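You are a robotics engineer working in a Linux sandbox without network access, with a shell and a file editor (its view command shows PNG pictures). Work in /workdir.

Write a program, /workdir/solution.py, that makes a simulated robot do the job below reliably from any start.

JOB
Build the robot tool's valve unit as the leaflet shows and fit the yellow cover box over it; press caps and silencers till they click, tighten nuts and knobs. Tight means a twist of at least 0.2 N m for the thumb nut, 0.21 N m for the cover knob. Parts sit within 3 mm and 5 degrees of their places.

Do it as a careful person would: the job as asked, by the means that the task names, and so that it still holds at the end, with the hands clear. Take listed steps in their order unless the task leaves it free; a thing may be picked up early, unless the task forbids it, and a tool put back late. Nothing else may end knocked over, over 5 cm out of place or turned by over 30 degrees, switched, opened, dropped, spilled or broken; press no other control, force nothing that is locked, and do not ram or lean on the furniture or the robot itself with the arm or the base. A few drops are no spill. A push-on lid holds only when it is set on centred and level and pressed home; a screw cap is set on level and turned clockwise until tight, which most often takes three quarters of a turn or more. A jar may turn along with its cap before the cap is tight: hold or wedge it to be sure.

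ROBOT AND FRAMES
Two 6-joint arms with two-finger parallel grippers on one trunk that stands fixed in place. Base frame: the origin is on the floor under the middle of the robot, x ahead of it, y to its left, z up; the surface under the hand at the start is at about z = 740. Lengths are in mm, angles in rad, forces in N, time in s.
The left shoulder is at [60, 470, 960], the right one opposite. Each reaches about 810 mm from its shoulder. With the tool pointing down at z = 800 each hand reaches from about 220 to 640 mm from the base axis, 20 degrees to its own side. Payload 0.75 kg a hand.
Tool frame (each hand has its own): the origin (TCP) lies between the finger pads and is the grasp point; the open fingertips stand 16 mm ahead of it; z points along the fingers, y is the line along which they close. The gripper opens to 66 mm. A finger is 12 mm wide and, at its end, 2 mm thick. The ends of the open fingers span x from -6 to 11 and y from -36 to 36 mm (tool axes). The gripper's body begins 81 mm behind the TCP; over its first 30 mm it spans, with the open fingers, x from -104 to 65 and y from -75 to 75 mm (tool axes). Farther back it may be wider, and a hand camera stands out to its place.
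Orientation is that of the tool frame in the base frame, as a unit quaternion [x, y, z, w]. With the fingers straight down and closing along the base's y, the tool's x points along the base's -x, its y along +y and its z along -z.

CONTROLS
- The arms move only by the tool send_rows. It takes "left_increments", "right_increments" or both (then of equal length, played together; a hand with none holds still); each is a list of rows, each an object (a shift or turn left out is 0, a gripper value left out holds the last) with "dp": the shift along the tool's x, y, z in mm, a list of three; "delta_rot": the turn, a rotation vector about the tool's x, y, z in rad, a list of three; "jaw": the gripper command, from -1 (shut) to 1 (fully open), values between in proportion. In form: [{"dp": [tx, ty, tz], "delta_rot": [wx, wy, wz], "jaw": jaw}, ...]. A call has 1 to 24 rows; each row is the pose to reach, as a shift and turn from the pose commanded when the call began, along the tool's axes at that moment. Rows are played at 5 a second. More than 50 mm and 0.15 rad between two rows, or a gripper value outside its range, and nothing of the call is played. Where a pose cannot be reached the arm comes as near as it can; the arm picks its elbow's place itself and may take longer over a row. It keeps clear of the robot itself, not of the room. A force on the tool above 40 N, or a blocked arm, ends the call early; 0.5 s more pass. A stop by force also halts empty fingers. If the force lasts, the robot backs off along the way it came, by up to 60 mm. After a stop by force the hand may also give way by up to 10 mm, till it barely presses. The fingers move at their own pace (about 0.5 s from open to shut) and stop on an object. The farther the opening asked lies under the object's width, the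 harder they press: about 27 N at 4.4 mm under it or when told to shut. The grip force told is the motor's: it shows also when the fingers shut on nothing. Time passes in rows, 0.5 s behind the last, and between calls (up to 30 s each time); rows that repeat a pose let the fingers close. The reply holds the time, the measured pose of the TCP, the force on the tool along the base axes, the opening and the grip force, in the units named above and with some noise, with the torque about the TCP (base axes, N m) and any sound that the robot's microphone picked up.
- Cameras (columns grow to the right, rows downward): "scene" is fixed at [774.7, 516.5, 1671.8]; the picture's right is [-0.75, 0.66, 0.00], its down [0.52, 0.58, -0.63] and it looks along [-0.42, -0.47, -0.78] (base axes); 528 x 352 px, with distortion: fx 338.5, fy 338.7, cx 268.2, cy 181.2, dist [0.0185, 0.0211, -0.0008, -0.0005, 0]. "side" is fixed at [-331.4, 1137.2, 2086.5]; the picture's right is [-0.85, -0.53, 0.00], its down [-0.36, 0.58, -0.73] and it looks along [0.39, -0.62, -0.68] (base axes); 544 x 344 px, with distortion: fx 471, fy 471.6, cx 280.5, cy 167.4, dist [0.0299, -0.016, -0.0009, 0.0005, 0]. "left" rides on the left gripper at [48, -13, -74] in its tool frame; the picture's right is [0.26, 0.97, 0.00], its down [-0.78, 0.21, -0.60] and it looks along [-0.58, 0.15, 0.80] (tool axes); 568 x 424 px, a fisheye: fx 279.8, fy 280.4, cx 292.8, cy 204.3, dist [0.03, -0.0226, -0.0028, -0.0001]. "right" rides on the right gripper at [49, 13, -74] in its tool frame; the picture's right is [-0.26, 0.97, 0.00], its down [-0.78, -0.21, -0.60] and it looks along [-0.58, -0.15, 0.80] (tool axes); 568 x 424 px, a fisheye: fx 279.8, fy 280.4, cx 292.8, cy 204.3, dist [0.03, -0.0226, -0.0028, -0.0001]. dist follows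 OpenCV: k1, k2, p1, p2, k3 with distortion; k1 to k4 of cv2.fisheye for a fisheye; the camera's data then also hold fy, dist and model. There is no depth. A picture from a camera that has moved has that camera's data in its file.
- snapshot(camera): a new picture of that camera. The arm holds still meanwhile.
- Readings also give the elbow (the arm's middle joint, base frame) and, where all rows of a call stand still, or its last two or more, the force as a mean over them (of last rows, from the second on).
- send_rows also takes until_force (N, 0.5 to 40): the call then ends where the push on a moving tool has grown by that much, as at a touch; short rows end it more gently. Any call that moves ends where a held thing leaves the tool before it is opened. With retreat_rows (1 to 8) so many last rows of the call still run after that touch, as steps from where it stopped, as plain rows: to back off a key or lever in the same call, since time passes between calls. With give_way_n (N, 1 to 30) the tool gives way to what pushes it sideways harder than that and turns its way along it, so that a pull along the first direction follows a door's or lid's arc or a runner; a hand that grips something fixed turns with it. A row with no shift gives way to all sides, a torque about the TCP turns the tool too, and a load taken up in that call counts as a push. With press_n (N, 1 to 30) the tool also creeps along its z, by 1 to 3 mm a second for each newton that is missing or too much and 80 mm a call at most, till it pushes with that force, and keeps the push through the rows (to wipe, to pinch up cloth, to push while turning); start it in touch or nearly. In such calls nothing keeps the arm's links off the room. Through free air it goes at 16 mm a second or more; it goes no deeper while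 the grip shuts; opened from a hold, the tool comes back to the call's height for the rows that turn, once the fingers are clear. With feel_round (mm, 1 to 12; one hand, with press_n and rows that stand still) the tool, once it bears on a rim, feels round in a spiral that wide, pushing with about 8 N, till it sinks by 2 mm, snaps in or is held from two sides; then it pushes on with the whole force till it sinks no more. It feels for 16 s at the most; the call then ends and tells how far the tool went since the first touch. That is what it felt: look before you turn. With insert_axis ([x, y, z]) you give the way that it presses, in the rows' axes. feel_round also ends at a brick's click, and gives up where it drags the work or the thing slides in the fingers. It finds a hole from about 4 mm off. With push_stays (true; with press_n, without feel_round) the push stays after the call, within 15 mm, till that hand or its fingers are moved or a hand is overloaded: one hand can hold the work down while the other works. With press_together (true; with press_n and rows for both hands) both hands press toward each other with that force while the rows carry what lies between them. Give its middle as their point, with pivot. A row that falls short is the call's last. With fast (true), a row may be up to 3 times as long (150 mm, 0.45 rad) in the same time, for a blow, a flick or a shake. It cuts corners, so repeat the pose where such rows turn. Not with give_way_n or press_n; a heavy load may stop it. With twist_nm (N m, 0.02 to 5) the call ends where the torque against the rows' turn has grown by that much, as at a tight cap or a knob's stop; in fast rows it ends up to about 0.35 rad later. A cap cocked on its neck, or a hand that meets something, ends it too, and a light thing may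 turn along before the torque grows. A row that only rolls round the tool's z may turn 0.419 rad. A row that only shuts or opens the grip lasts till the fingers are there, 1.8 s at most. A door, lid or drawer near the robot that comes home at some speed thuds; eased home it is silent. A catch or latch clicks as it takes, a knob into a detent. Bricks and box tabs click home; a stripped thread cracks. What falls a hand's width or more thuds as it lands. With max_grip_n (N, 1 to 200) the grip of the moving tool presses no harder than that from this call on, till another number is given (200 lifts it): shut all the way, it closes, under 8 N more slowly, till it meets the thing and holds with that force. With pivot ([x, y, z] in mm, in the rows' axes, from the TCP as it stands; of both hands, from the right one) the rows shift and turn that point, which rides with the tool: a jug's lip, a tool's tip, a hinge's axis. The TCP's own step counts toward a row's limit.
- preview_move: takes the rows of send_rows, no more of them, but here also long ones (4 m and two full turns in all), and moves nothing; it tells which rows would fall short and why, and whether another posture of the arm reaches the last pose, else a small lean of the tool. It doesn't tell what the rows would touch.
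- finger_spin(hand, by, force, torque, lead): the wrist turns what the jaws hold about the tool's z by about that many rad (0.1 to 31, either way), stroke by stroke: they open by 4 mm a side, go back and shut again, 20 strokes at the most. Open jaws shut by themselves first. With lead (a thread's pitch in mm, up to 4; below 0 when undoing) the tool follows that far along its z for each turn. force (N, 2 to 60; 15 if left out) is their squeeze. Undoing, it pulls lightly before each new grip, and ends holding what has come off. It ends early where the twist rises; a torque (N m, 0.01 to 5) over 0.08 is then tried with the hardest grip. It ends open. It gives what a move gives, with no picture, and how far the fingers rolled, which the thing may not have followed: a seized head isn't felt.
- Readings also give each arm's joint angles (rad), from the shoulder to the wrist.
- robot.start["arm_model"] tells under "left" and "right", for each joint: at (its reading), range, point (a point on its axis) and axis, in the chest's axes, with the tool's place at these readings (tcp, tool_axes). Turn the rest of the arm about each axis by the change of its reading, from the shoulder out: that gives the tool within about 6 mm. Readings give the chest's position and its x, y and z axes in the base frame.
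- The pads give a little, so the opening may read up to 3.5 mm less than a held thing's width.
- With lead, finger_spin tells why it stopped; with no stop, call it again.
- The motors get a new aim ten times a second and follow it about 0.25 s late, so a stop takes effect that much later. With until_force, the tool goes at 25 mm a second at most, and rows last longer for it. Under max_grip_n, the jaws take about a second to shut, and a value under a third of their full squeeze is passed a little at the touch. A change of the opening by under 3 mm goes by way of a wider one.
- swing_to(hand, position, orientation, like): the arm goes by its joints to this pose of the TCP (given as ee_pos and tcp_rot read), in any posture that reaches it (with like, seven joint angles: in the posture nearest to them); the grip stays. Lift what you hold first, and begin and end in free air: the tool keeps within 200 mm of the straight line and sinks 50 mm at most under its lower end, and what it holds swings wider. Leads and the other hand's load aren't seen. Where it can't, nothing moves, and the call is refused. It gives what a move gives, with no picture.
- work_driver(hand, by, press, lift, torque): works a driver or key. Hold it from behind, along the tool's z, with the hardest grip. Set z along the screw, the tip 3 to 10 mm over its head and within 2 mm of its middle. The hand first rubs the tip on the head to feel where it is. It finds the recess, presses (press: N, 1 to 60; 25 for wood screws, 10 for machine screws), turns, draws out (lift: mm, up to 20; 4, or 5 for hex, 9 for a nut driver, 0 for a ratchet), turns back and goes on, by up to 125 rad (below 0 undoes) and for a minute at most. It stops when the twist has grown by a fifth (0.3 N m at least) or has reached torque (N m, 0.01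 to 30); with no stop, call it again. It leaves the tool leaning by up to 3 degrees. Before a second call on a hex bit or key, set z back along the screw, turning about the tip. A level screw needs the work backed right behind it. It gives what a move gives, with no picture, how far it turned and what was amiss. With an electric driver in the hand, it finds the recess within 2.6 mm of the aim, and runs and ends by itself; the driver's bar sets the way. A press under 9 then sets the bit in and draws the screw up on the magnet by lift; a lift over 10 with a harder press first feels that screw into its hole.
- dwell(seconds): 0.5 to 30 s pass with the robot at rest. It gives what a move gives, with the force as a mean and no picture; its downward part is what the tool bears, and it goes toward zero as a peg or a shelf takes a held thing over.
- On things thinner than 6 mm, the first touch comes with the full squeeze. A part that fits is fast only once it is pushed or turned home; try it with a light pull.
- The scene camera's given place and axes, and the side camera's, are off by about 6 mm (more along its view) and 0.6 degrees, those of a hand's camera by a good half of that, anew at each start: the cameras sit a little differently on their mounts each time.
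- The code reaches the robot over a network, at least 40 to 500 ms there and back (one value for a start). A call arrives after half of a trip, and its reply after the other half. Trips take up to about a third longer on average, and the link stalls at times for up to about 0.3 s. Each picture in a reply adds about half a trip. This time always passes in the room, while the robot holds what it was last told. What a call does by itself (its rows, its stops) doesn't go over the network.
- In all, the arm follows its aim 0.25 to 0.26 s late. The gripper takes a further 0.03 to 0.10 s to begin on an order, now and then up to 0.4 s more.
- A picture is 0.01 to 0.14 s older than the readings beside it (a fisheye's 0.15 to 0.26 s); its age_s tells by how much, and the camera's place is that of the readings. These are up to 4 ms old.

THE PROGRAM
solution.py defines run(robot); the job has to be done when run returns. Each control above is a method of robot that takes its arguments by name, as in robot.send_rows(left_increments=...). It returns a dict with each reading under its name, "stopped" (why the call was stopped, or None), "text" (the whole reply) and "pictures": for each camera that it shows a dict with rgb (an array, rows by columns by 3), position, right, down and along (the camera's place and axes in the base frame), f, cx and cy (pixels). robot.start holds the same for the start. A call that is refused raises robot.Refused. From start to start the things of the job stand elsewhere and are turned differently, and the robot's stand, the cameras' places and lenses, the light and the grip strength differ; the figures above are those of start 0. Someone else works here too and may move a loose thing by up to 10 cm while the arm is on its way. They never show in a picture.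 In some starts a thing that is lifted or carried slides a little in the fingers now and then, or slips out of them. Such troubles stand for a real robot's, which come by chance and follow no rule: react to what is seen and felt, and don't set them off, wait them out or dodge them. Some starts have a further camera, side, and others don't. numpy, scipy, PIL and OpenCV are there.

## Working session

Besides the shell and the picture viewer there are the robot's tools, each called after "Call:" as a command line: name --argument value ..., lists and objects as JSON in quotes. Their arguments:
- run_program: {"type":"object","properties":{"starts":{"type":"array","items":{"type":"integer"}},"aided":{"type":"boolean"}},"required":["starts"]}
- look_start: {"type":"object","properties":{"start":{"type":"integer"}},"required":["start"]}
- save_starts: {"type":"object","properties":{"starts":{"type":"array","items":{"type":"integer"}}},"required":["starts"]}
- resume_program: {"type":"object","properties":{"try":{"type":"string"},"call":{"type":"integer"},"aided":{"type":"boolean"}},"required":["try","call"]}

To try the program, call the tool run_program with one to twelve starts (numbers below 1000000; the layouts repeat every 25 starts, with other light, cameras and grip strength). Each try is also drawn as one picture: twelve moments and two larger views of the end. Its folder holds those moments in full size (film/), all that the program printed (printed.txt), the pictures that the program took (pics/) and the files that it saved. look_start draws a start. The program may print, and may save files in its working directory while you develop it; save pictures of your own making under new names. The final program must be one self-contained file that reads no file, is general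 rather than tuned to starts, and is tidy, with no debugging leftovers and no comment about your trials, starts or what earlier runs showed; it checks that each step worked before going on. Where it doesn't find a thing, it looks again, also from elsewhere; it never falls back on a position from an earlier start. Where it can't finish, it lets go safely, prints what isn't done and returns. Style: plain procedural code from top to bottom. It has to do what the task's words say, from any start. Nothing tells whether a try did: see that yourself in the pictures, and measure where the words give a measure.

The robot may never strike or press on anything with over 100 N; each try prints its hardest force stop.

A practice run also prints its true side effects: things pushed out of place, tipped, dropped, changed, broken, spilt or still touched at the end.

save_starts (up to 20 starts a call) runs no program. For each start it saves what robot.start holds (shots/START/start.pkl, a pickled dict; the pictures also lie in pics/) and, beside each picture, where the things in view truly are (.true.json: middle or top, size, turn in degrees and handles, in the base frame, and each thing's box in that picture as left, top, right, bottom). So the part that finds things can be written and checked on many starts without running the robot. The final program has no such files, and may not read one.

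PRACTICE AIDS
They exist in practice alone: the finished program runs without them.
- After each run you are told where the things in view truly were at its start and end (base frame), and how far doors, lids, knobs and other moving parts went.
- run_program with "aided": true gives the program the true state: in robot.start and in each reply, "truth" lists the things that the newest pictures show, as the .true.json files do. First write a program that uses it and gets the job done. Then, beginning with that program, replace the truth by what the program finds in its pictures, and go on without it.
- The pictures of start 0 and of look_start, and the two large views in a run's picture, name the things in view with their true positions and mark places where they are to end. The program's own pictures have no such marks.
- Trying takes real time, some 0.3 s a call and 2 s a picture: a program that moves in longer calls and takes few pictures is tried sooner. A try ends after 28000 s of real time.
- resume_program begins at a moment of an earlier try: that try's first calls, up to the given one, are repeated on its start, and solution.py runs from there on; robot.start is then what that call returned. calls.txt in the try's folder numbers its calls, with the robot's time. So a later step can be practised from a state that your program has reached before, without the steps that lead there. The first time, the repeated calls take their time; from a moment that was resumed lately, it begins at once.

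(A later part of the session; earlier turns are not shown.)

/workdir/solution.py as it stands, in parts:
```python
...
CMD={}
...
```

```bash
cd /workdir; ls runs/004_start0 runs/004_start0/pics runs/004_start0/film; cat runs/004_start0/calls.txt; python3 - <<'E'
import pickle,numpy as np,cv2
L=pickle.load(open('runs/004_start0/log.pkl','rb'))
print(L[4][2]['text']);print(L[6][2]['text'])
ims=[l[2]['pictures'][l[1]]['rgb'][::-1,::-1,::-1] for l in L if l[0]=='snap']
print(L[1][2].keys(), L[1][2].get('truth'))
cv2.imwrite('tmp/a.png',np.vstack([np.hstack(ims[i*3:i*3+3]) for i in range(4)]))
E
```

```text
runs/004_start0:
calls.txt
film
film.png
log.pkl
pics
printed.txt
solution.py

runs/004_start0/film:
00_0s.png
01_0s.png
02_5s.png
03_5s.png
04_12s.png
05_12s.png
06_18s.png
07_18s.png
08_24s.png
09_24s.png
10_29s.png
11_29s.png

runs/004_start0/pics:
000_left.json
000_left.png
000_right.json
000_right.png
000_scene.json
000_scene.png
000_side.json
000_side.png
002_left.json
002_left.png
004_right.json
004_right.png
007_right.json
007_right.png
009_right.json
009_right.png
011_right.json
011_right.png
014_right.json
014_right.png
016_right.json
016_right.png
018_right.json
018_right.png
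021_right.json
021_right.png
023_right.json
023_right.png
026_right.json
026_right.png
028_right.json
028_right.png
1 2.6 s send_rows
2 2.8 s snapshot
3 5.0 s send_rows
4 5.1 s snapshot
5 6.8 s send_rows
6 6.9 s snapshot
7 7.9 s send_rows
8 8.0 s snapshot
9 10.1 s send_rows
10 10.2 s snapshot
11 11.9 s send_rows
12 12.0 s snapshot
13 14.5 s send_rows
14 14.7 s snapshot
15 16.6 s send_rows
16 16.7 s snapshot
17 18.4 s send_rows
18 18.5 s snapshot
19 21.0 s send_rows
20 21.1 s snapshot
21 24.1 s send_rows
22 24.2 s snapshot
23 28.9 s send_rows
24 29.0 s snapshot
time_s: 6.8
left_ee_pos: [330.0, 399.0, 1049.4]
left_tcp_rot: [0.0, 1.0, -0.003, -0.005]
left_contact_force: [7.8, -2.2, 3.1]
left_mean force: [7.95, -2.73, 3.12]
left_wrist_torque: [0.1, 0.1, 0.02]
left_width: 65.7
left_finger_force: 0.0
left_joint angles: [0.251, -0.258, 0.0, 1.883, 0.007, 1.524, 0.25]
left_elbow: [42.3, 475.5, 1267.7]
right_ee_pos: [518.5, -19.2, 960.5]
right_tcp_rot: [-0.085, 0.973, 0.019, 0.213]
right_contact_force: [-13.3, -15.7, -3.8]
right_mean force: [-11.82, -13.54, -2.85]
right_wrist_torque: [0.32, -0.15, 0.1]
right_width: 65.9
right_finger_force: 0.1
right_joint angles: [0.859, 0.991, 0.0, 0.351, -0.267, 1.461, 0.668]
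right_elbow: [243.4, -255.7, 1072.4]
right joints allow a turn about the tool's z of: [2.269, -3.665]
chest position: [-0.1, 0.0, 959.9]
chest axes: [[1.0, 0.0, 0.0], [0.0, 1.0, 0.0], [0.0, 0.0, 1.0]]
time_s: 7.9
left_ee_pos: [329.9, 399.0, 1049.4]
left_tcp_rot: [0.0, 1.0, -0.003, -0.005]
left_contact_force: [6.0, -3.0, 2.3]
left_wrist_torque: [0.14, 0.12, 0.01]
left_width: 65.7
left_finger_force: 0.1
left_joint angles: [0.251, -0.258, 0.0, 1.883, 0.007, 1.524, 0.25]
left_elbow: [42.3, 475.5, 1267.7]
right_ee_pos: [520.3, -17.8, 960.5]
right_tcp_rot: [-0.085, 0.973, 0.02, 0.214]
right_contact_force: [-6.0, -6.5, 0.3]
right_wrist_torque: [0.29, -0.16, 0.06]
right_width: 65.9
right_finger_force: 0.0
right_joint angles: [0.859, 1.044, 0.0, 0.25, -0.267, 1.506, 0.654]
right_elbow: [251.0, -253.1, 1059.8]
right hand out of reach, approached as far as the arm can: row 1 (row 1: the arm is stretched; short by 28.0 mm and 0.0 rad)
right joints allow a turn about the tool's z of: [2.269, -3.665]
chest position: [-0.1, 0.0, 959.9]
chest axes: [[1.0, 0.0, 0.0], [0.0, 1.0, 0.0], [0.0, 0.0, 1.0]]
dict_keys(['stopped', 'text', 'taken', 'truth', 'pictures']) [{'name': 'air valve', 'centre': [545.0, -11.0, 774.0], 'size': [22.0, 54.0, 68.0], 'yaw': -130.0, 'tilt': 0, 'foot_top_z': [740.0, 808.0]}, {'name': 'solenoid coil', 'centre': [209.0, 3.0, 752.0], 'size': [26.0, 26.0, 24.0], 'yaw': 105.0, 'tilt': 0, 'foot_top_z': [740.0, 764.0]}, {'name': 'air valve', 'centre': [367.0, 374.0, 774.0], 'size': [22.0, 54.0, 68.0], 'yaw': -144.0, 'tilt': 0, 'foot_top_z': [740.0, 808.0]}, {'name': 'solenoid coil', 'centre': [223.0, 234.0, 752.0], 'size': [26.0, 26.0, 24.0], 'yaw': -164.0, 'tilt': 0, 'foot_top_z': [740.0, 764.0]}, {'name': 'air valve', 'centre': [613.0, 276.0, 774.0], 'size': [22.0, 54.0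, 68.0], 'yaw': 99.0, 'tilt': 0, 'foot_top_z': [740.0, 808.0]}, {'name': 'solenoid coil', 'centre': [342.0, 482.0, 752.0], 'size': [26.0, 26.0, 24.0], 'yaw': -179.0, 'tilt': 0, 'foot_top_z': [740.0, 764.0]}, {'name': 'blanking block', 'centre': [569.0, 144.0, 758.0], 'size': [22.0, 54.0, 36.0], 'yaw': 178.0, 'tilt': 0, 'foot_top_z': [740.0, 776.0]}, {'name': 'clamp bar', 'centre': [283.0, 192.0, 756.0], 'size': [172.0, 18.0, 8.0], 'yaw': -97.0, 'tilt': 0, 'foot_top_z': [752.0, 760.0]}, {'name': 'yellow cover', 'centre': [327.0, -505.0, 815.0], 'size': [230.0, 150.0, 150.0], 'yaw': -174.0, 'tilt': 0, 'foot_top_z': [740.0, 890.0], 'handles': [[327.0, -505.0, 882.0]]}, {'name': 'coil cap', 'centre': [366.0, 122.0, 746.0], 'size': [18.0, 18.0, 12.0], 'yaw': 164.0, 'tilt': 0, 'foot_top_z': [740.0, 752.0]}, {'name': 'coil cap', 'centre': [220.0, -119.0, 746.0], 'size': [18.0, 18.0, 12.0], 'yaw': -138.0, 'tilt': 0, 'foot_top_z': [740.0, 752.0]}, {'name': 'coil cap', 'centre': [217.0, -56.0, 746.0], 'size': [18.0, 18.0, 12.0], 'yaw': -119.0, 'tilt': 0, 'foot_top_z': [740.0, 752.0]}, {'name': 'thumb nut', 'centre': [264.0, 43.0, 747.0], 'size': [26.0, 26.0, 15.0], 'yaw': 176.0, 'tilt': 0, 'foot_top_z': [740.0, 755.0]}, {'name': 'exhaust silencer', 'centre': [312.0, 346.0, 759.0], 'size': [18.0, 18.0, 37.0], 'yaw': 125.0, 'tilt': 0, 'foot_top_z': [740.0, 777.0]}, {'name': 'cover knob', 'centre': [510.0, -334.0, 749.0], 'size': [30.0, 30.0, 18.0], 'yaw': 81.0, 'tilt': 0, 'foot_top_z': [740.0, 758.0]}, {'name': 'thumb nut', 'centre': [426.0, -303.0, 747.0], 'size': [26.0, 26.0, 15.0], 'yaw': -157.0, 'tilt': 0, 'foot_top_z': [740.0, 755.0]}]
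```

View /workdir/tmp/a.png

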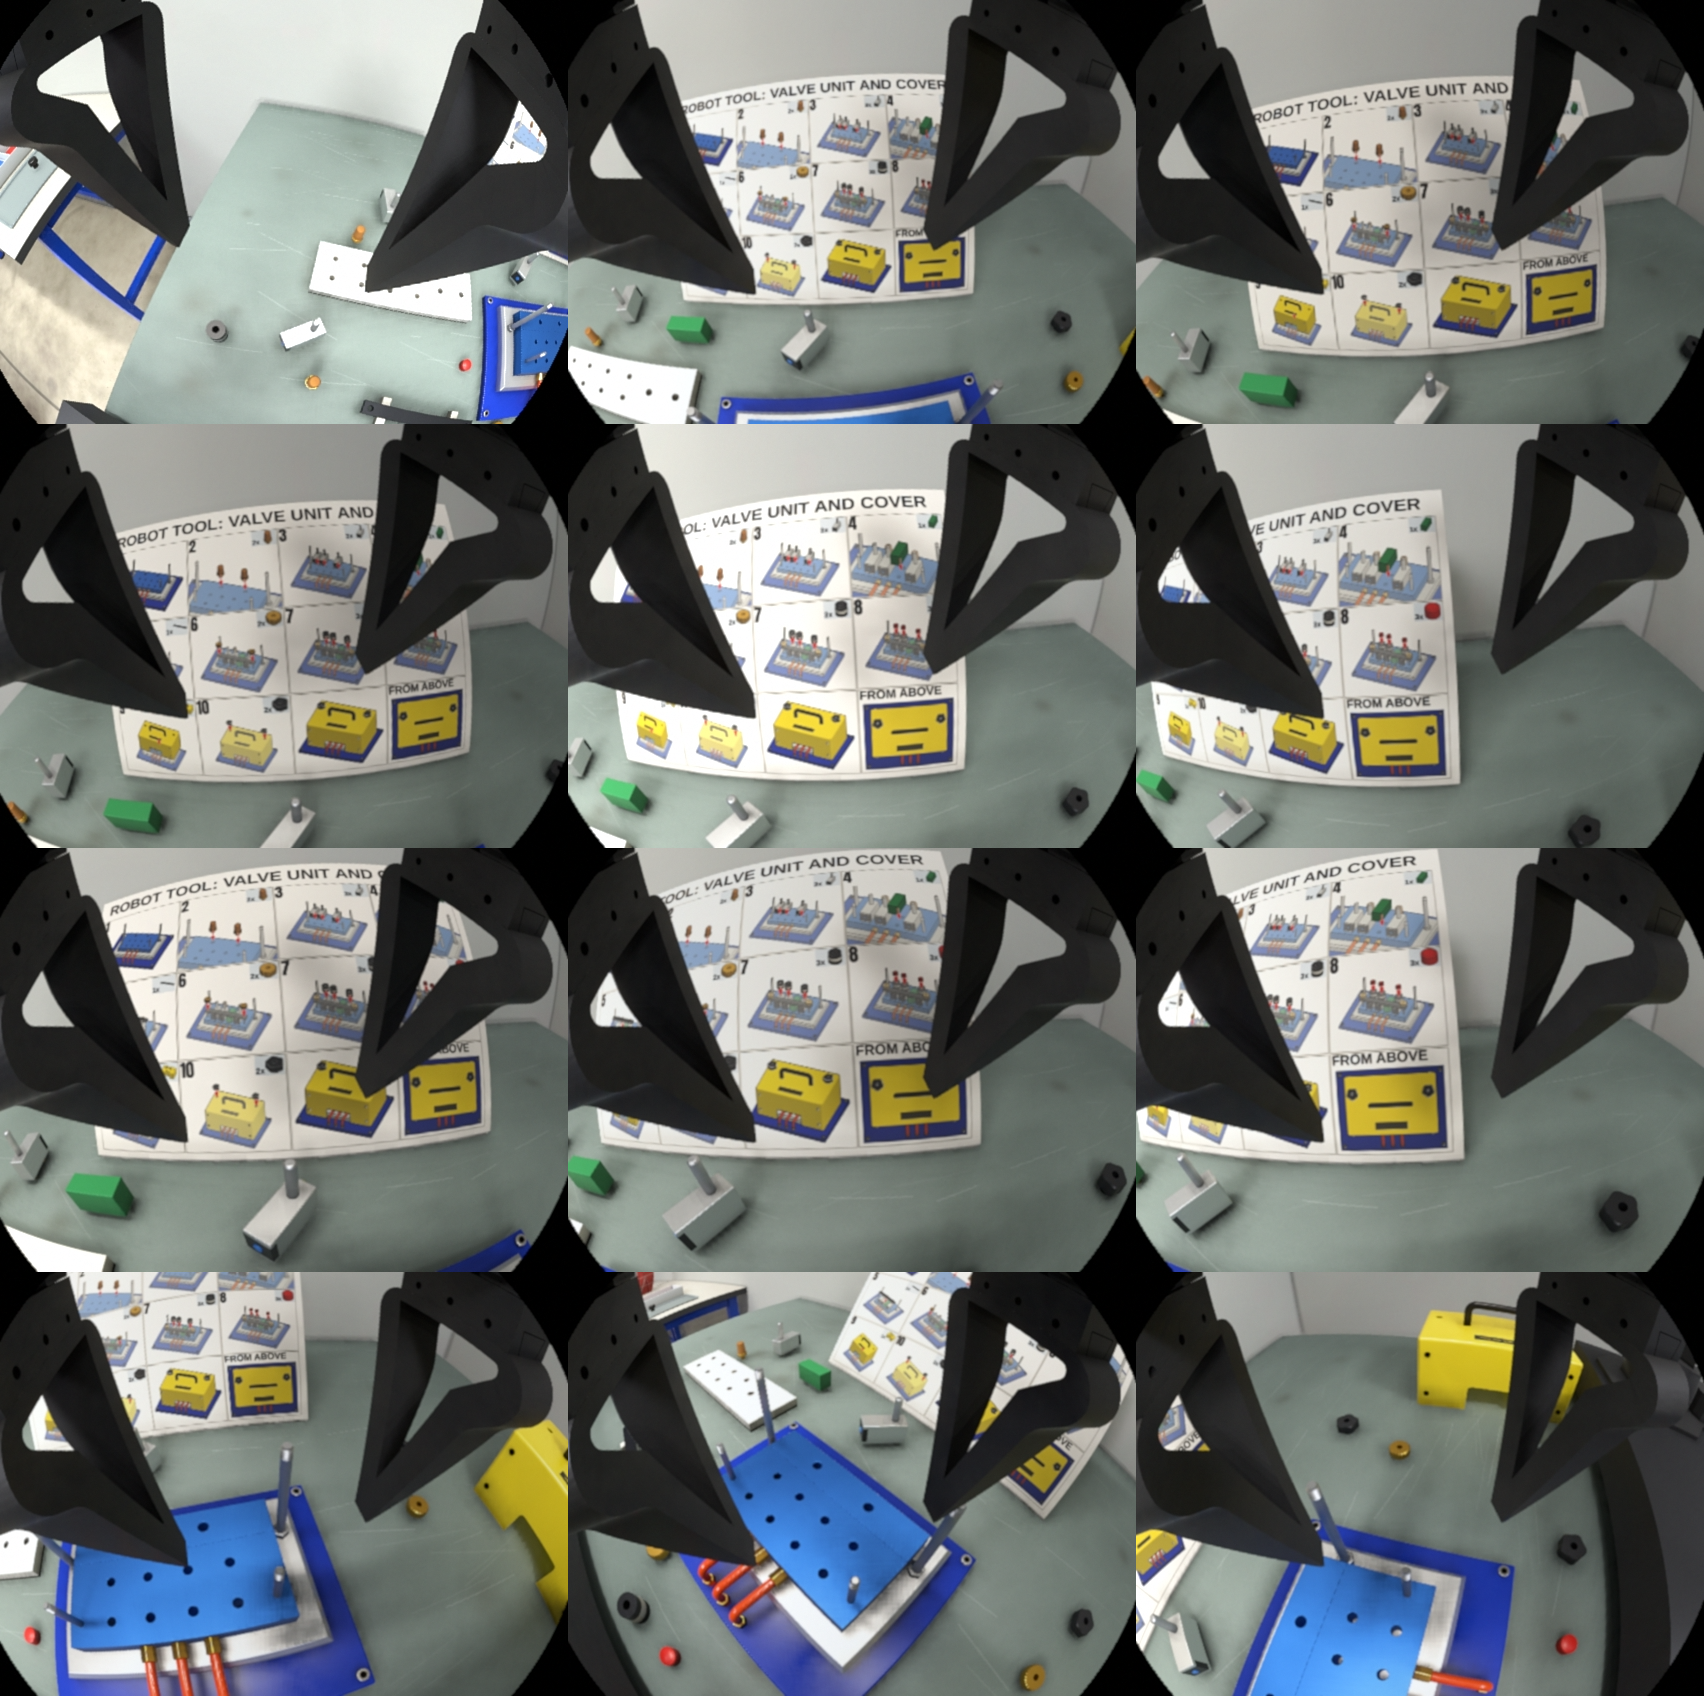

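```bash
cd /workdir; mkdir -p dev; cat > dev/lib.py <<'E'
import numpy as np, pickle, time
from scipy.spatial.transform import Rotation as Ro
SH={'left':np.array([60,470,960.]),'right':np.array([60,-470,960.])}
L1,L2,L3,OFF=305.9,300.,199.7,0.1974
def Rz(a): return Ro.from_rotvec([0,0,a]).as_matrix()
def Ry(a): return Ro.from_rotvec([0,a,0]).as_matrix()
def Rx(a): return Ro.from_rotvec([a,0,0]).as_matrix()
DOWN=np.diag([-1.,1,-1])
def rot(yaw=0,pitch=0,roll=0):
    return Rz(np.radians(yaw))@Ry(-np.radians(pitch))@Rx(np.radians(roll))@DOWN
def ik(hand,p,R):
    w=np.array(p)-R[:,2]*L3-SH[hand]
    az=np.arctan2(w[1],w[0]); r=np.hypot(w[0],w[1]); d=np.linalg.norm(w)
    c=(d*d-L1*L1-L2*L2)/(2*L1*L2)
    if abs(c)>1: return None
    e=np.arccos(c)
    a=np.arctan2(r,w[2])-np.arctan2(L2*np.sin(e),L1+L2*np.cos(e))
    q2=a-OFF; q4=e+OFF
    M=(Rz(az)@Ry(q2+q4)).T@R
    q6=np.arccos(np.clip(M[2,2],-1,1)); q5=np.arctan2(M[1,2],M[0,2]); q7=np.arctan2(M[2,1],-M[2,0])
    return np.array([az,q2,q4,q5,q6,q7])
def ok(hand,p,R,m=0.02):
    q=ik(hand,p,R)
    return q is not None and q[1]<1.2217-m and 0.3<q[2]<3.05 and q[4]<2.199-m and abs(q[5])<3.05-m
LOG=[];CMD={};JAW={'left':1,'right':1};LAST={}
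def init(robot):
    s=robot.start
    for h in('left','right'): CMD[h]=(np.array(s[h+'_ee_pos']),Ro.from_quat(s[h+'_tcp_rot']).as_matrix())
    LAST['r']=s
def pose(hand,r=None):
    r=r or LAST['r']
    return np.array(r[hand+'_ee_pos']),Ro.from_quat(r[hand+'_tcp_rot']).as_matrix()
def go(robot,hand,p,R,jaw=None,step=30,hold=2,quiet=False,**kw):
    p=np.array(p,float)
    if jaw is not None: JAW[hand]=jaw
    while True:
        p0,R0=CMD[hand]
        d=R0.T@(p-p0); w=Ro.from_matrix(R0.T@R).as_rotvec()
        n=int(max(np.linalg.norm(d)/step,np.linalg.norm(w)/0.12))+1
        m=min(n,24-hold)
        rows=[dict(dp=list(d*(i+1)/n),delta_rot=list(w*(i+1)/n),jaw=JAW[hand]) for i in range(m)]
        rows+=[rows[-1]]*hold
        r=robot.send_rows(**{hand+'_increments':rows},**kw)
        LAST['r']=r
        CMD[hand]=(p0+R0@d*m/n,R0@Ro.from_rotvec(w*m/n).as_matrix())
        LOG.append(('go',hand,CMD[hand],r))
        if not quiet: print(hand,np.round(CMD[hand][0],1),r[hand+'_ee_pos'],r[hand+'_contact_force'],r[hand+'_width'],r['stopped'],extra(r))
        if r['stopped'] or 'out of reach' in r['text']:
            CMD[hand]=pose(hand); return r
        if m==n: return r
def extra(r):
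    keys=('time_s','left_','right_','chest','left joints','right joints')
    return [l for l in r['text'].split('\n') if not l.startswith(keys)]
def snap(robot,c,tag=None):
    r=robot.snapshot(camera=c); LOG.append(('snap',c,r,LAST['r'],tag)); return r
def save(): pickle.dump(LOG,open('log.pkl','wb'))
E
python3 - <<'E'
import sys; sys.path.insert(0,'/workdir/dev')
from lib import *
import json,glob
d=pickle.load(open('/workdir/shots/0/start.pkl','rb'))
for h in SH: print(ik(h,*pose(h,d)),d[h+'_joint angles'])
L=pickle.load(open('/workdir/runs/004_start0/log.pkl','rb'))
for l in L:
    if l[0]=='right': print(np.round(ik('right',*pose('right',l[2])),3),l[2]['right_joint angles'])
D=[]
for s in range(25):
    T={}
    for f in glob.glob(f'/workdir/shots/{s}/pics/*.true.json'):
        for t in json.load(open(f))['things']: T[(t['name'],tuple(t['centre']))]=t
    o=[]
    for (n,c) in T:
        dd=min(np.hypot(*(np.array(c)-SH[h])[:2]) for h in SH)
        if dd>595: o.append((int(dd),n.split()[-1]))
    print(s,sorted(o)[::-1])
for t in range(0,70,5):
    r=max(r for r in range(400,800) if ok('right',[60+r,-470,752],rot(0,t),0))
    print(t,r)
E
```

```text
[-8.81512638e-01  1.43815835e-01  1.41993102e+00  1.48715481e-03
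  1.59219086e+00 -8.77491494e-01] [0.881, 0.147, 0.0, 1.415, 0.0, 1.593, 0.876]
[ 9.20923915e-01  3.44601101e-01  1.27480973e+00 -9.21006980e-04
  1.53657436e+00  9.16962056e-01] [0.922, 0.347, 0.0, 1.272, 0.0, 1.538, 0.916]
[ 0.891  0.561  1.055 -0.234  1.272  0.757] [0.89, 0.564, 0.0, 1.049, -0.234, 1.278, 0.756]
[ 0.859  0.992  0.35  -0.268  1.461  0.668] [0.859, 0.991, 0.0, 0.351, -0.267, 1.461, 0.668]
[ 0.858  1.045  0.246 -0.267  1.508  0.654] [0.859, 1.044, 0.0, 0.25, -0.267, 1.506, 0.654]
[ 0.73   0.578  1.148 -0.259  1.076  0.646] [0.73, 0.579, 0.0, 1.147, -0.257, 1.077, 0.642]
[ 0.597  0.399  1.442 -0.216  0.932  0.526] [0.597, 0.401, 0.0, 1.44, -0.216, 0.932, 0.525]
[ 0.86   0.939  0.695 -0.289  1.181  0.752] [0.86, 0.941, 0.0, 0.691, -0.288, 1.183, 0.749]
[ 0.729  0.646  1.278 -0.293  0.888  0.709] [0.728, 0.646, 0.0, 1.278, -0.291, 0.887, 0.707]
[ 0.601  0.48   1.565 -0.264  0.732  0.595] [0.6, 0.482, 0.0, 1.562, -0.26, 0.733, 0.592]
[ 0.862  0.426  1.481 -0.004  1.245  0.859] [0.862, 0.429, 0.0, 1.477, -0.003, 1.248, 0.857]
[ 0.863  0.426  1.47   0.     1.258 -0.177] [0.862, 0.428, 0.0, 1.468, 0.002, 1.258, -0.18]
[0.862 0.424 1.47  0.    1.258 1.909] [0.862, 0.426, 0.0, 1.468, 0.002, 1.258, 1.908]
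0 [(667, 'valve'), (604, 'block')]
1 [(686, 'silencer'), (652, 'block'), (598, 'coil')]
2 [(657, 'silencer'), (636, 'coil'), (628, 'valve'), (616, 'coil'), (610, 'nut')]
3 [(729, 'coil'), (696, 'silencer'), (677, 'coil'), (671, 'nut'), (612, 'valve')]
4 [(720, 'valve'), (680, 'nut'), (675, 'valve'), (635, 'coil')]
5 [(702, 'knob'), (649, 'cap'), (625, 'valve'), (608, 'block')]
6 [(625, 'block'), (606, 'nut'), (599, 'valve')]
7 [(658, 'coil'), (652, 'silencer'), (620, 'coil'), (616, 'coil')]
8 [(721, 'knob'), (692, 'valve'), (689, 'valve'), (666, 'coil'), (651, 'cap')]
9 [(695, 'coil'), (686, 'knob'), (683, 'cap'), (673, 'cap'), (595, 'silencer')]
10 [(670, 'valve'), (662, 'coil'), (625, 'silencer'), (622, 'coil')]
11 [(696, 'cap'), (683, 'block'), (674, 'valve'), (630, 'nut'), (602, 'coil')]
12 [(716, 'block'), (657, 'coil')]
13 [(683, 'knob'), (669, 'valve'), (652, 'silencer'), (632, 'valve'), (626, 'block')]
14 [(625, 'valve'), (624, 'knob'), (612, 'cap')]
15 [(724, 'coil'), (655, 'cap'), (646, 'cap'), (632, 'nut'), (625, 'valve')]
16 [(691, 'knob'), (648, 'valve'), (606, 'valve')]
17 [(723, 'coil'), (701, 'nut'), (644, 'nut'), (618, 'cap'), (610, 'valve')]
18 [(655, 'silencer'), (649, 'cap'), (628, 'block'), (619, 'valve'), (596, 'cap')]
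19 [(640, 'knob'), (613, 'valve'), (602, 'block')]
20 [(659, 'knob'), (608, 'coil')]
21 [(639, 'valve'), (624, 'cap')]
22 [(666, 'valve'), (665, 'nut'), (633, 'valve')]
23 [(678, 'coil'), (622, 'valve')]
24 [(697, 'silencer'), (679, 'block'), (645, 'valve')]
0 597
5 614
10 631
15 647
20 663
25 677
30 691
35 702
40 713
45 721
50 727
55 731Traceback (most recent call last):
  File "<stdin>", line 20, in <module>
ValueError: max() iterable argument is empty
```

```bash
cd /workdir; cat > dev/cam.py <<'E'
import numpy as np, cv2
def camR(c): 
    R=np.array([c['right'],c['down'],c['along']]).T
    u,_,v=np.linalg.svd(R); return u@v
def proj_local(c,X):
    X=np.asarray(X,float); k=c['dist']
    if c['model']=='fisheye':
        r=np.hypot(X[...,0],X[...,1])+1e-12; t=np.arctan2(r,X[...,2]); t2=t*t
        s=t*(1+t2*(k[0]+t2*(k[1]+t2*(k[2]+t2*k[3]))))/r
        x,y=X[...,0]*s,X[...,1]*s
    else:
        a,b=X[...,0]/X[...,2],X[...,1]/X[...,2]; r2=a*a+b*b; g=1+r2*(k[0]+r2*(k[1]+r2*k[4]))
        x=a*g+2*k[2]*a*b+k[3]*(r2+2*a*a); y=b*g+k[2]*(r2+2*b*b)+2*k[3]*a*b
    return np.stack([x*c['f']+c['cx'],y*c['fy']+c['cy']],-1)
def proj(c,P,R=None,t=None):
    R=camR(c) if R is None else R; t=c['position'] if t is None else t
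    return proj_local(c,(np.asarray(P,float)-t)@R)
def rays_local(c,uv):
    uv=np.asarray(uv,float); k=c['dist']
    x=(uv[...,0]-c['cx'])/c['f']; y=(uv[...,1]-c['cy'])/c['fy']
    if c['model']=='fisheye':
        td=np.hypot(x,y)+1e-12; t=td.copy()
        for _ in range(12):
            t2=t*t; t=td/(1+t2*(k[0]+t2*(k[1]+t2*(k[2]+t2*k[3]))))
        s=np.sin(t)/td
        return np.stack([x*s,y*s,np.cos(t)],-1)
    a,b=x.copy(),y.copy()
    for _ in range(8):
        r2=a*a+b*b; g=1+r2*(k[0]+r2*(k[1]+r2*k[4]))
        a,b=(x-2*k[2]*a*b-k[3]*(r2+2*a*a))/g,(y-k[2]*(r2+2*b*b)-2*k[3]*a*b)/g
    v=np.stack([a,b,np.ones_like(a)],-1); return v/np.linalg.norm(v,axis=-1,keepdims=True)
def onplane(c,uv,z,R=None,t=None):
    R=camR(c) if R is None else R; t=c['position'] if t is None else t
    d=rays_local(c,uv)@R.T
    return t+d*((z-t[2])/d[...,2])[...,None]
def ortho(c,z=740,x=(150,850),y=(-650,700),res=1.,R=None,t=None):
    X,Y=np.meshgrid(np.arange(x[1],x[0],-res),np.arange(y[1],y[0],-res),indexing='ij')
    uv=proj(c,np.stack([X,Y,np.full_like(X,z)],-1),R,t).astype(np.float32)
    return cv2.remap(c['rgb'],uv[...,0],uv[...,1],cv2.INTER_CUBIC)
def tile(ims,n,path,scale=1):
    h=max(i.shape[0] for i in ims); w=max(i.shape[1] for i in ims)
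    ims=[cv2.copyMakeBorder(np.ascontiguousarray(i),0,h-i.shape[0],0,w-i.shape[1],cv2.BORDER_CONSTANT) for i in ims]
    while len(ims)%n: ims.append(np.zeros_like(ims[0]))
    im=np.vstack([np.hstack(ims[i:i+n]) for i in range(0,len(ims),n)])
    if scale!=1: im=cv2.resize(im,None,fx=scale,fy=scale,interpolation=cv2.INTER_CUBIC if scale>1 else cv2.INTER_AREA)
    cv2.imwrite(path,im[:,:,::-1] if im.ndim==3 else im)
E
python3 - <<'E'
import sys; sys.path.insert(0,'/workdir/dev')
from cam import *
import pickle
ims=[]
for s in range(25):
    d=pickle.load(open(f'/workdir/shots/{s}/start.pkl','rb'))
    im=ortho(d['pictures']['scene'],x=(100,900),y=(-700,700),res=3.5).copy()
    for x in range(200,900,100): cv2.line(im,(0,int((900-x)/3.5)),(6,int((900-x)/3.5)),(255,0,0))
    cv2.line(im,(200,0),(200,8),(255,0,0))
    cv2.putText(im,str(s),(10,20),0,.6,(255,255,0),2)
    ims.append(im)
tile(ims,4,'/workdir/tmp/a.png')
E
```

```text
(no output)
```

View /workdir/tmp/a.png

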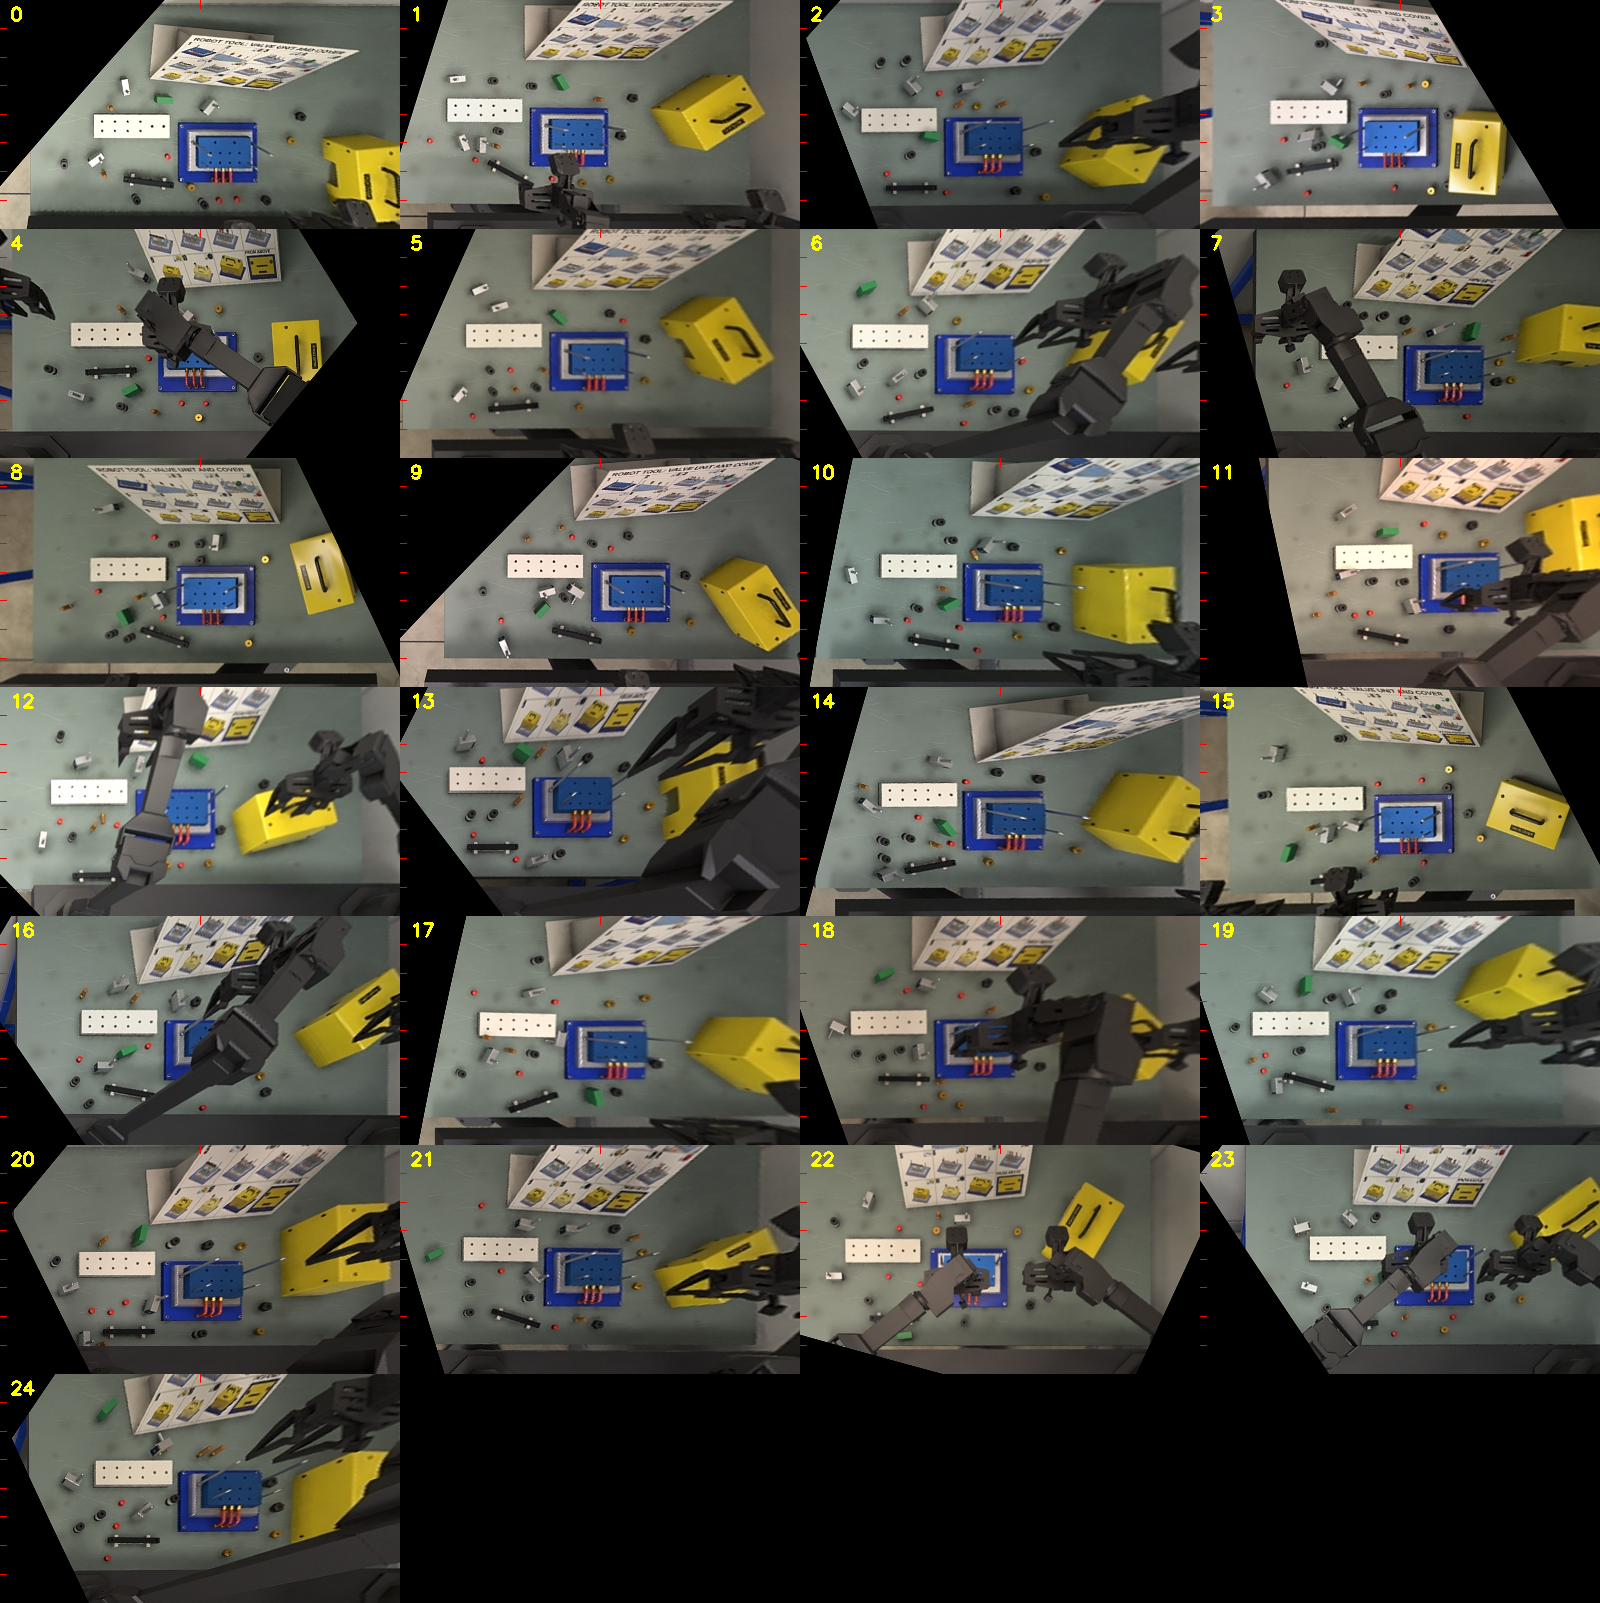

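```bash
cd /workdir; cat > solution.py <<'E'
import sys; sys.path.insert(0,'/workdir/dev')
from lib import *
def view(robot,hand,tgt,yaw,pitch,dist,tag,off=0.25):
    R=rot(yaw,pitch)
    cam=np.array([48,-13 if hand=='left' else 13,-74.])
    d=np.array([-0.58+off,0.15 if hand=='left' else -0.15,0.8+off*.5]); d/=np.linalg.norm(d)
    p=np.array(tgt)-R@(cam+d*dist)
    if not ok(hand,p,R): print('cannot',tag,p); return
    go(robot,hand,p,R); snap(robot,hand,tag)
def run(robot):
    t0=time.time()
    init(robot)
    go(robot,'right',[330,-300,1050],rot(0))
    go(robot,'left',[330,300,1000],rot(0))
    for y,p in[(0,0),(-70,10),(60,0),(-130,0),(-30,35)]:
        view(robot,'left',[367,374,760],y,p,170,'valve')
    for y,p in[(0,10),(-60,30)]:
        view(robot,'left',[312,346,755],y,p,165,'sil')
    for y,p in[(0,0),(10,35)]:
        view(robot,'left',[342,482,752],y,p,140,'coil')
    go(robot,'left',[330,300,900],rot(0))
    for y,p in[(-30,0),(-90,0),(-30,25)]:
        view(robot,'left',[283,192,752],y,p,170,'bar')
    for y,p in[(-30,0),(-10,25)]:
        view(robot,'left',[366,122,746],y,p,150,'cap')
    go(robot,'left',[400,200,900],rot(0))
    for y,p in[(-30,25),(-20,40)]:
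        view(robot,'left',[569,144,755],y,p,170,'block')
    for y in (110,10):
        for x,z in ((700,900),(660,840)):
            view(robot,'left',[x,y,z],-15,40,200,'leaf')
    go(robot,'left',[330,300,1050],rot(0))
    go(robot,'right',[400,-200,1000],rot(0))
    for y in (-200,-110):
        for x,z in ((690,900),(660,840)):
            view(robot,'right',[x,y,z],10,40,200,'leaf')
    go(robot,'right',[400,-250,950],rot(0))
    for y,p in[(0,0),(30,25)]:
        view(robot,'right',[510,-334,749],y,p,140,'knob')
    for y,p in[(0,0),(30,25)]:
        view(robot,'right',[426,-303,747],y,p,140,'nut')
    go(robot,'right',[350,-200,1000],rot(0))
    for y,p,d in[(0,0,260),(0,-15,260),(50,0,260),(100,0,260),(150,0,260),(200,0,260),(100,20,300),(0,20,300),(-60,0,260),(-110,0,260)]:
        view(robot,'right',[375,-70,780],y,p,d,'fix',0.35)
    go(robot,'right',[350,-250,1050],rot(-60))
    for y,p,d in[(-90,0,330),(-70,10,400),(-30,0,330)]:
        view(robot,'right',[327,-505,830],y,p,d,'cover',0.35)
    save(); print(time.time()-t0)
E
```

```text
(no output)
```

Call:
run_program --starts '[0]'

```text
start 0: the program ran to its end; ended at 132 s after 88 calls; force stops 0; side effects: none; picture: runs/005_start0/film.png
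truly, at the start (base frame, mm): air valve middle [545.0, -11.0, 774.0], turned -130.0 degrees; solenoid coil middle [209.0, 3.0, 752.0], turned 105.0 degrees; air valve middle [367.0, 374.0, 774.0], turned -144.0 degrees; solenoid coil middle [223.0, 234.0, 752.0], turned -164.0 degrees; air valve middle [613.0, 276.0, 774.0], turned 99.0 degrees; solenoid coil middle [342.0, 482.0, 752.0], turned -179.0 degrees; blanking block middle [569.0, 144.0, 758.0], turned 178.0 degrees; clamp bar middle [283.0, 192.0, 756.0], turned -97.0 degrees; yellow cover middle [327.0, -505.0, 815.0], turned -174.0 degrees; coil cap middle [366.0, 122.0, 746.0], turned 164.0 degrees; coil cap middle [220.0, -119.0, 746.0], turned -138.0 degrees; coil cap middle [217.0, -56.0, 746.0], turned -119.0 degrees; thumb nut middle [264.0, 43.0, 747.0], turned 176.0 degrees; exhaust silencer middle [312.0, 346.0, 759.0], turned 125.0 degrees; cover knob middle [510.0, -334.0, 749.0], turned 81.0 degrees; thumb nut middle [426.0, -303.0, 747.0], turned -157.0 degrees
truly, at the end (base frame, mm): air valve middle [545.0, -11.0, 774.0], turned -130.0 degrees; solenoid coil middle [209.0, 3.0, 752.0], turned 105.0 degrees; air valve middle [367.0, 374.0, 774.0], turned -144.0 degrees; solenoid coil middle [223.0, 234.0, 752.0], turned -164.0 degrees; air valve middle [613.0, 276.0, 774.0], turned 99.0 degrees; solenoid coil middle [342.0, 482.0, 752.0], turned -179.0 degrees; blanking block middle [569.0, 144.0, 758.0], turned 178.0 degrees; clamp bar middle [283.0, 192.0, 756.0], turned -97.0 degrees; yellow cover middle [327.0, -505.0, 815.0], turned -174.0 degrees; coil cap middle [366.0, 122.0, 746.0], turned 164.0 degrees; coil cap middle [220.0, -119.0, 746.0], turned -138.0 degrees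; coil cap middle [217.0, -56.0, 746.0], turned -119.0 degrees; thumb nut middle [264.0, 43.0, 747.0], turned 176.0 degrees; exhaust silencer middle [312.0, 346.0, 759.0], turned 125.0 degrees; cover knob middle [510.0, -334.0, 749.0], turned 81.0 degrees; thumb nut middle [426.0, -303.0, 747.0], turned -157.0 degrees
65.7 None []
left [507.7 152.8 814.1] [502.5, 154.2, 803.9] [10.4, -8.7, -9.0] 65.7 None []
left [612.2 115.7 974.1] [603.2, 112.7, 973.6] [-10.5, 7.6, 0.3] 65.7 None []
left [572.2 115.7 914.1] [565.7, 114.4, 899.6] [15.3, -13.5, -3.2] 65.7 None []
cannot leaf [612.23954707  15.7121746  974.11126474]
left [572.2  15.7 914.1] [562.6, 11.9, 910.0] [-16.3, 18.8, -1.4] 65.7 None []
left [ 330.  300. 1050.] [325.9, 297.7, 1047.8] [7.6, -6.6, 2.1] 65.7 None []
right [ 400. -200. 1000.] [397.1, -202.3, 1001.7] [-10.3, -8.5, -3.4] 65.9 None []
right [ 602.1 -198.   974.1] [596.7, -199.5, 970.5] [-12.6, -7.3, -0.6] 65.9 None []
right [ 572.1 -198.   914.1] [572.5, -198.1, 914.0] [6.0, 4.4, 2.6] 65.9 None []
right [ 602.1 -108.   974.1] [599.9, -108.5, 973.4] [-16.7, -14.6, -4.5] 65.9 None []
right [ 572.1 -108.   914.1] [571.2, -108.0, 899.9] [17.3, 14.4, -2.8] 65.9 None []
right [ 400. -250.  950.] [401.8, -245.9, 946.3] [10.9, 7.7, -0.9] 65.9 None []
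right [ 511.5 -325.9  805.3] [508.8, -324.9, 805.3] [-12.5, -4.6, 2.2] 65.9 None []
right [ 486.5 -338.2  800.7] [484.9, -336.0, 794.7] [11.8, 2.3, -5.8] 65.9 None []
right [ 427.5 -294.9  803.3] [426.3, -294.5, 804.7] [-10.2, -4.7, 0.1] 65.9 None []
right [ 402.5 -307.2  798.7] [400.8, -302.5, 796.1] [9.2, 6.0, -6.8] 65.9 None []
right [ 350. -200. 1000.] [349.6, -202.9, 1000.7] [-8.5, -8.6, -5.0] 65.9 None []
right [364.  -44.5 956.3] [364.1, -46.4, 957.8] [-11.5, -16.6, -4.3] 65.9 None []
cannot fix [409.95991941 -44.49779202 953.11480274]
right [348.4 -62.1 956.3] [350.0, -62.5, 948.0] [13.3, 18.2, 1.5] 65.9 None []
right [351.8 -85.3 956.3] [353.5, -84.7, 949.1] [12.6, 15.9, 1.8] 65.9 None []
right [371.8 -97.6 956.3] [370.8, -97.4, 950.3] [-4.8, -4.8, -5.3] 65.9 None []
right [394.1 -90.2 956.3] [393.5, -89.6, 958.2] [-10.6, -12.2, -3.4] 65.9 None []
right [ 360.1 -166.4  974.9] [360.3, -165.8, 970.5] [11.5, 7.9, 0.9] 65.9 None []
right [282.6 -38.6 974.9] [282.1, -39.5, 976.1] [-4.8, -14.1, -3.1] 65.9 None []
right [391.6 -47.7 956.3] [391.5, -48.6, 957.9] [-10.7, -15.6, -3.7] 65.9 None []
right [402.7 -68.4 956.3] [402.0, -65.4, 946.9] [10.6, 13.2, 0.0] 65.9 None []
right [ 350. -250. 1050.] [352.4, -247.7, 1049.0] [9.7, 8.2, 4.2] 65.9 None []
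right [ 362.9 -478.1 1073.6] [361.8, -477.8, 1067.8] [0.2, 0.3, -5.5] 65.9 None []
right [ 337.5 -398.8 1128.9] [338.1, -401.4, 1124.9] [-2.9, -1.3, -7.8] 65.9 None []
right [ 321.6 -460.5 1073.6] [322.0, -461.9, 1071.4] [8.8, 0.0, 5.3] 65.9 None []
202.68148636817932
```

```bash
cd /workdir; head -30 runs/005_start0/printed.txt; python3 - <<'E'
import sys; sys.path.insert(0,'/workdir/dev')
from cam import *
import pickle
L=pickle.load(open('runs/005_start0/log.pkl','rb'))
S=[l for l in L if l[0]=='snap']
print([(i,l[4]) for i,l in enumerate(S)])
def ims(f): return [l[2]['pictures'][l[1]]['rgb'][::-1,::-1] for l in S if f(l[4])]
tile(ims(lambda t:t in('valve','sil','coil')),3,'tmp/a.png')
tile(ims(lambda t:t in('bar','cap','block','knob','nut')),3,'tmp/b.png')
tile(ims(lambda t:t in('leaf',)),3,'tmp/c.png')
tile(ims(lambda t:t in('fix','cover')),3,'tmp/d.png')
E
```

```text
right [ 330. -300. 1050.] [330.8, -298.6, 1049.5] [9.7, 6.7, 3.6] 65.9 None []
left [ 330.  300. 1000.] [330.5, 298.0, 998.9] [9.0, -6.3, 3.6] 65.7 None []
left [358.5 361.3 844.3] [358.6, 357.3, 847.5] [0.5, -1.4, 4.7] 65.7 None []
left [347.2 391.3 841.5] [347.8, 388.6, 840.3] [9.7, -1.6, -4.7] 65.7 None []
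left [373.7 360.3 844.3] [371.4, 359.0, 844.8] [-8.9, 3.7, -0.1] 65.7 None []
left [364.1 385.2 844.3] [368.3, 376.7, 841.5] [7.3, -2.9, -4.3] 65.7 None ['left hand out of reach, approached as far as the arm can: row 16 (row 16: joint 6 at its end (1 is at the shoulder); short by 2.0 mm and 0.14 rad)']
left [319.5 389.  826.3] [368.3, 378.1, 841.5] [8.8, -1.9, -3.4] 65.7 None ['left hand out of reach, approached as far as the arm can: row 1 (row 1: joint 6 at its end (1 is at the shoulder); short by 2.0 mm and 0.07 rad)']
left [297.9 337.8 833. ] [298.7, 339.3, 833.9] [7.5, -5.3, -2.1] 65.7 None []
left [291.5 334.1 832.2] [291.8, 335.5, 832.7] [7.7, -5.1, -4.3] 65.7 None []
left [278.8 379.6 820.6] [281.0, 379.3, 824.2] [-0.5, -3.2, 1.4] 65.7 None []
left [343.5 473.9 808.3] [339.0, 473.6, 810.4] [-8.7, -0.8, 1.1] 65.7 None []
left [312.8 468.6 799. ] [323.7, 471.8, 802.8] [9.7, -0.2, -3.3] 65.7 None ["left hand out of reach, approached as far as the arm can: row 5 (row 5: the arm can't take that pose from this posture; short by 7.0 mm and 0.14 rad)"]
left [330. 300. 900.] [323.7, 302.4, 900.3] [-7.7, 5.1, -1.8] 65.7 None []
left [269.3 185.3 836.3] [265.2, 190.4, 835.2] [-5.6, 7.5, 3.1] 65.7 None []
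left [270.3 200.5 836.3] [265.9, 202.6, 831.8] [6.7, -8.1, -3.9] 65.7 None []
left [239.2 202.7 824.8] [236.1, 204.5, 823.5] [2.8, -7.5, -2.4] 65.7 None []
left [359.6 114.6 811.7] [350.7, 117.5, 810.6] [-7.3, 8.1, 1.8] 65.7 None []
left [335.4 117.6 804.7] [330.3, 121.4, 797.1] [5.7, -10.9, -5.7] 65.7 None []
left [400. 200. 900.] [390.1, 202.2, 892.1] [-4.1, 2.1, -5.2] 65.7 None []
left [525.2 154.7 827.8] [516.9, 153.5, 828.4] [-10.8, 7.0, 2.9] 65.7 None []
left [507.7 152.8 814.1] [502.5, 154.2, 803.9] [10.4, -8.7, -9.0] 65.7 None []
left [612.2 115.7 974.1] [603.2, 112.7, 973.6] [-10.5, 7.6, 0.3] 65.7 None []
left [572.2 115.7 914.1] [565.7, 114.4, 899.6] [15.3, -13.5, -3.2] 65.7 None []
cannot leaf [612.23954707  15.7121746  974.11126474]
left [572.2  15.7 914.1] [562.6, 11.9, 910.0] [-16.3, 18.8, -1.4] 65.7 None []
left [ 330.  300. 1050.] [325.9, 297.7, 1047.8] [7.6, -6.6, 2.1] 65.7 None []
right [ 400. -200. 1000.] [397.1, -202.3, 1001.7] [-10.3, -8.5, -3.4] 65.9 None []
right [ 602.1 -198.   974.1] [596.7, -199.5, 970.5] [-12.6, -7.3, -0.6] 65.9 None []
right [ 572.1 -198.   914.1] [572.5, -198.1, 914.0] [6.0, 4.4, 2.6] 65.9 None []
right [ 602.1 -108.   974.1] [599.9, -108.5, 973.4] [-16.7, -14.6, -4.5] 65.9 None []
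[(0, 'valve'), (1, 'valve'), (2, 'valve'), (3, 'valve'), (4, 'valve'), (5, 'sil'), (6, 'sil'), (7, 'coil'), (8, 'coil'), (9, 'bar'), (10, 'bar'), (11, 'bar'), (12, 'cap'), (13, 'cap'), (14, 'block'), (15, 'block'), (16, 'leaf'), (17, 'leaf'), (18, 'leaf'), (19, 'leaf'), (20, 'leaf'), (21, 'leaf'), (22, 'leaf'), (23, 'knob'), (24, 'knob'), (25, 'nut'), (26, 'nut'), (27, 'fix'), (28, 'fix'), (29, 'fix'), (30, 'fix'), (31, 'fix'), (32, 'fix'), (33, 'fix'), (34, 'fix'), (35, 'fix'), (36, 'cover'), (37, 'cover'), (38, 'cover')]
```

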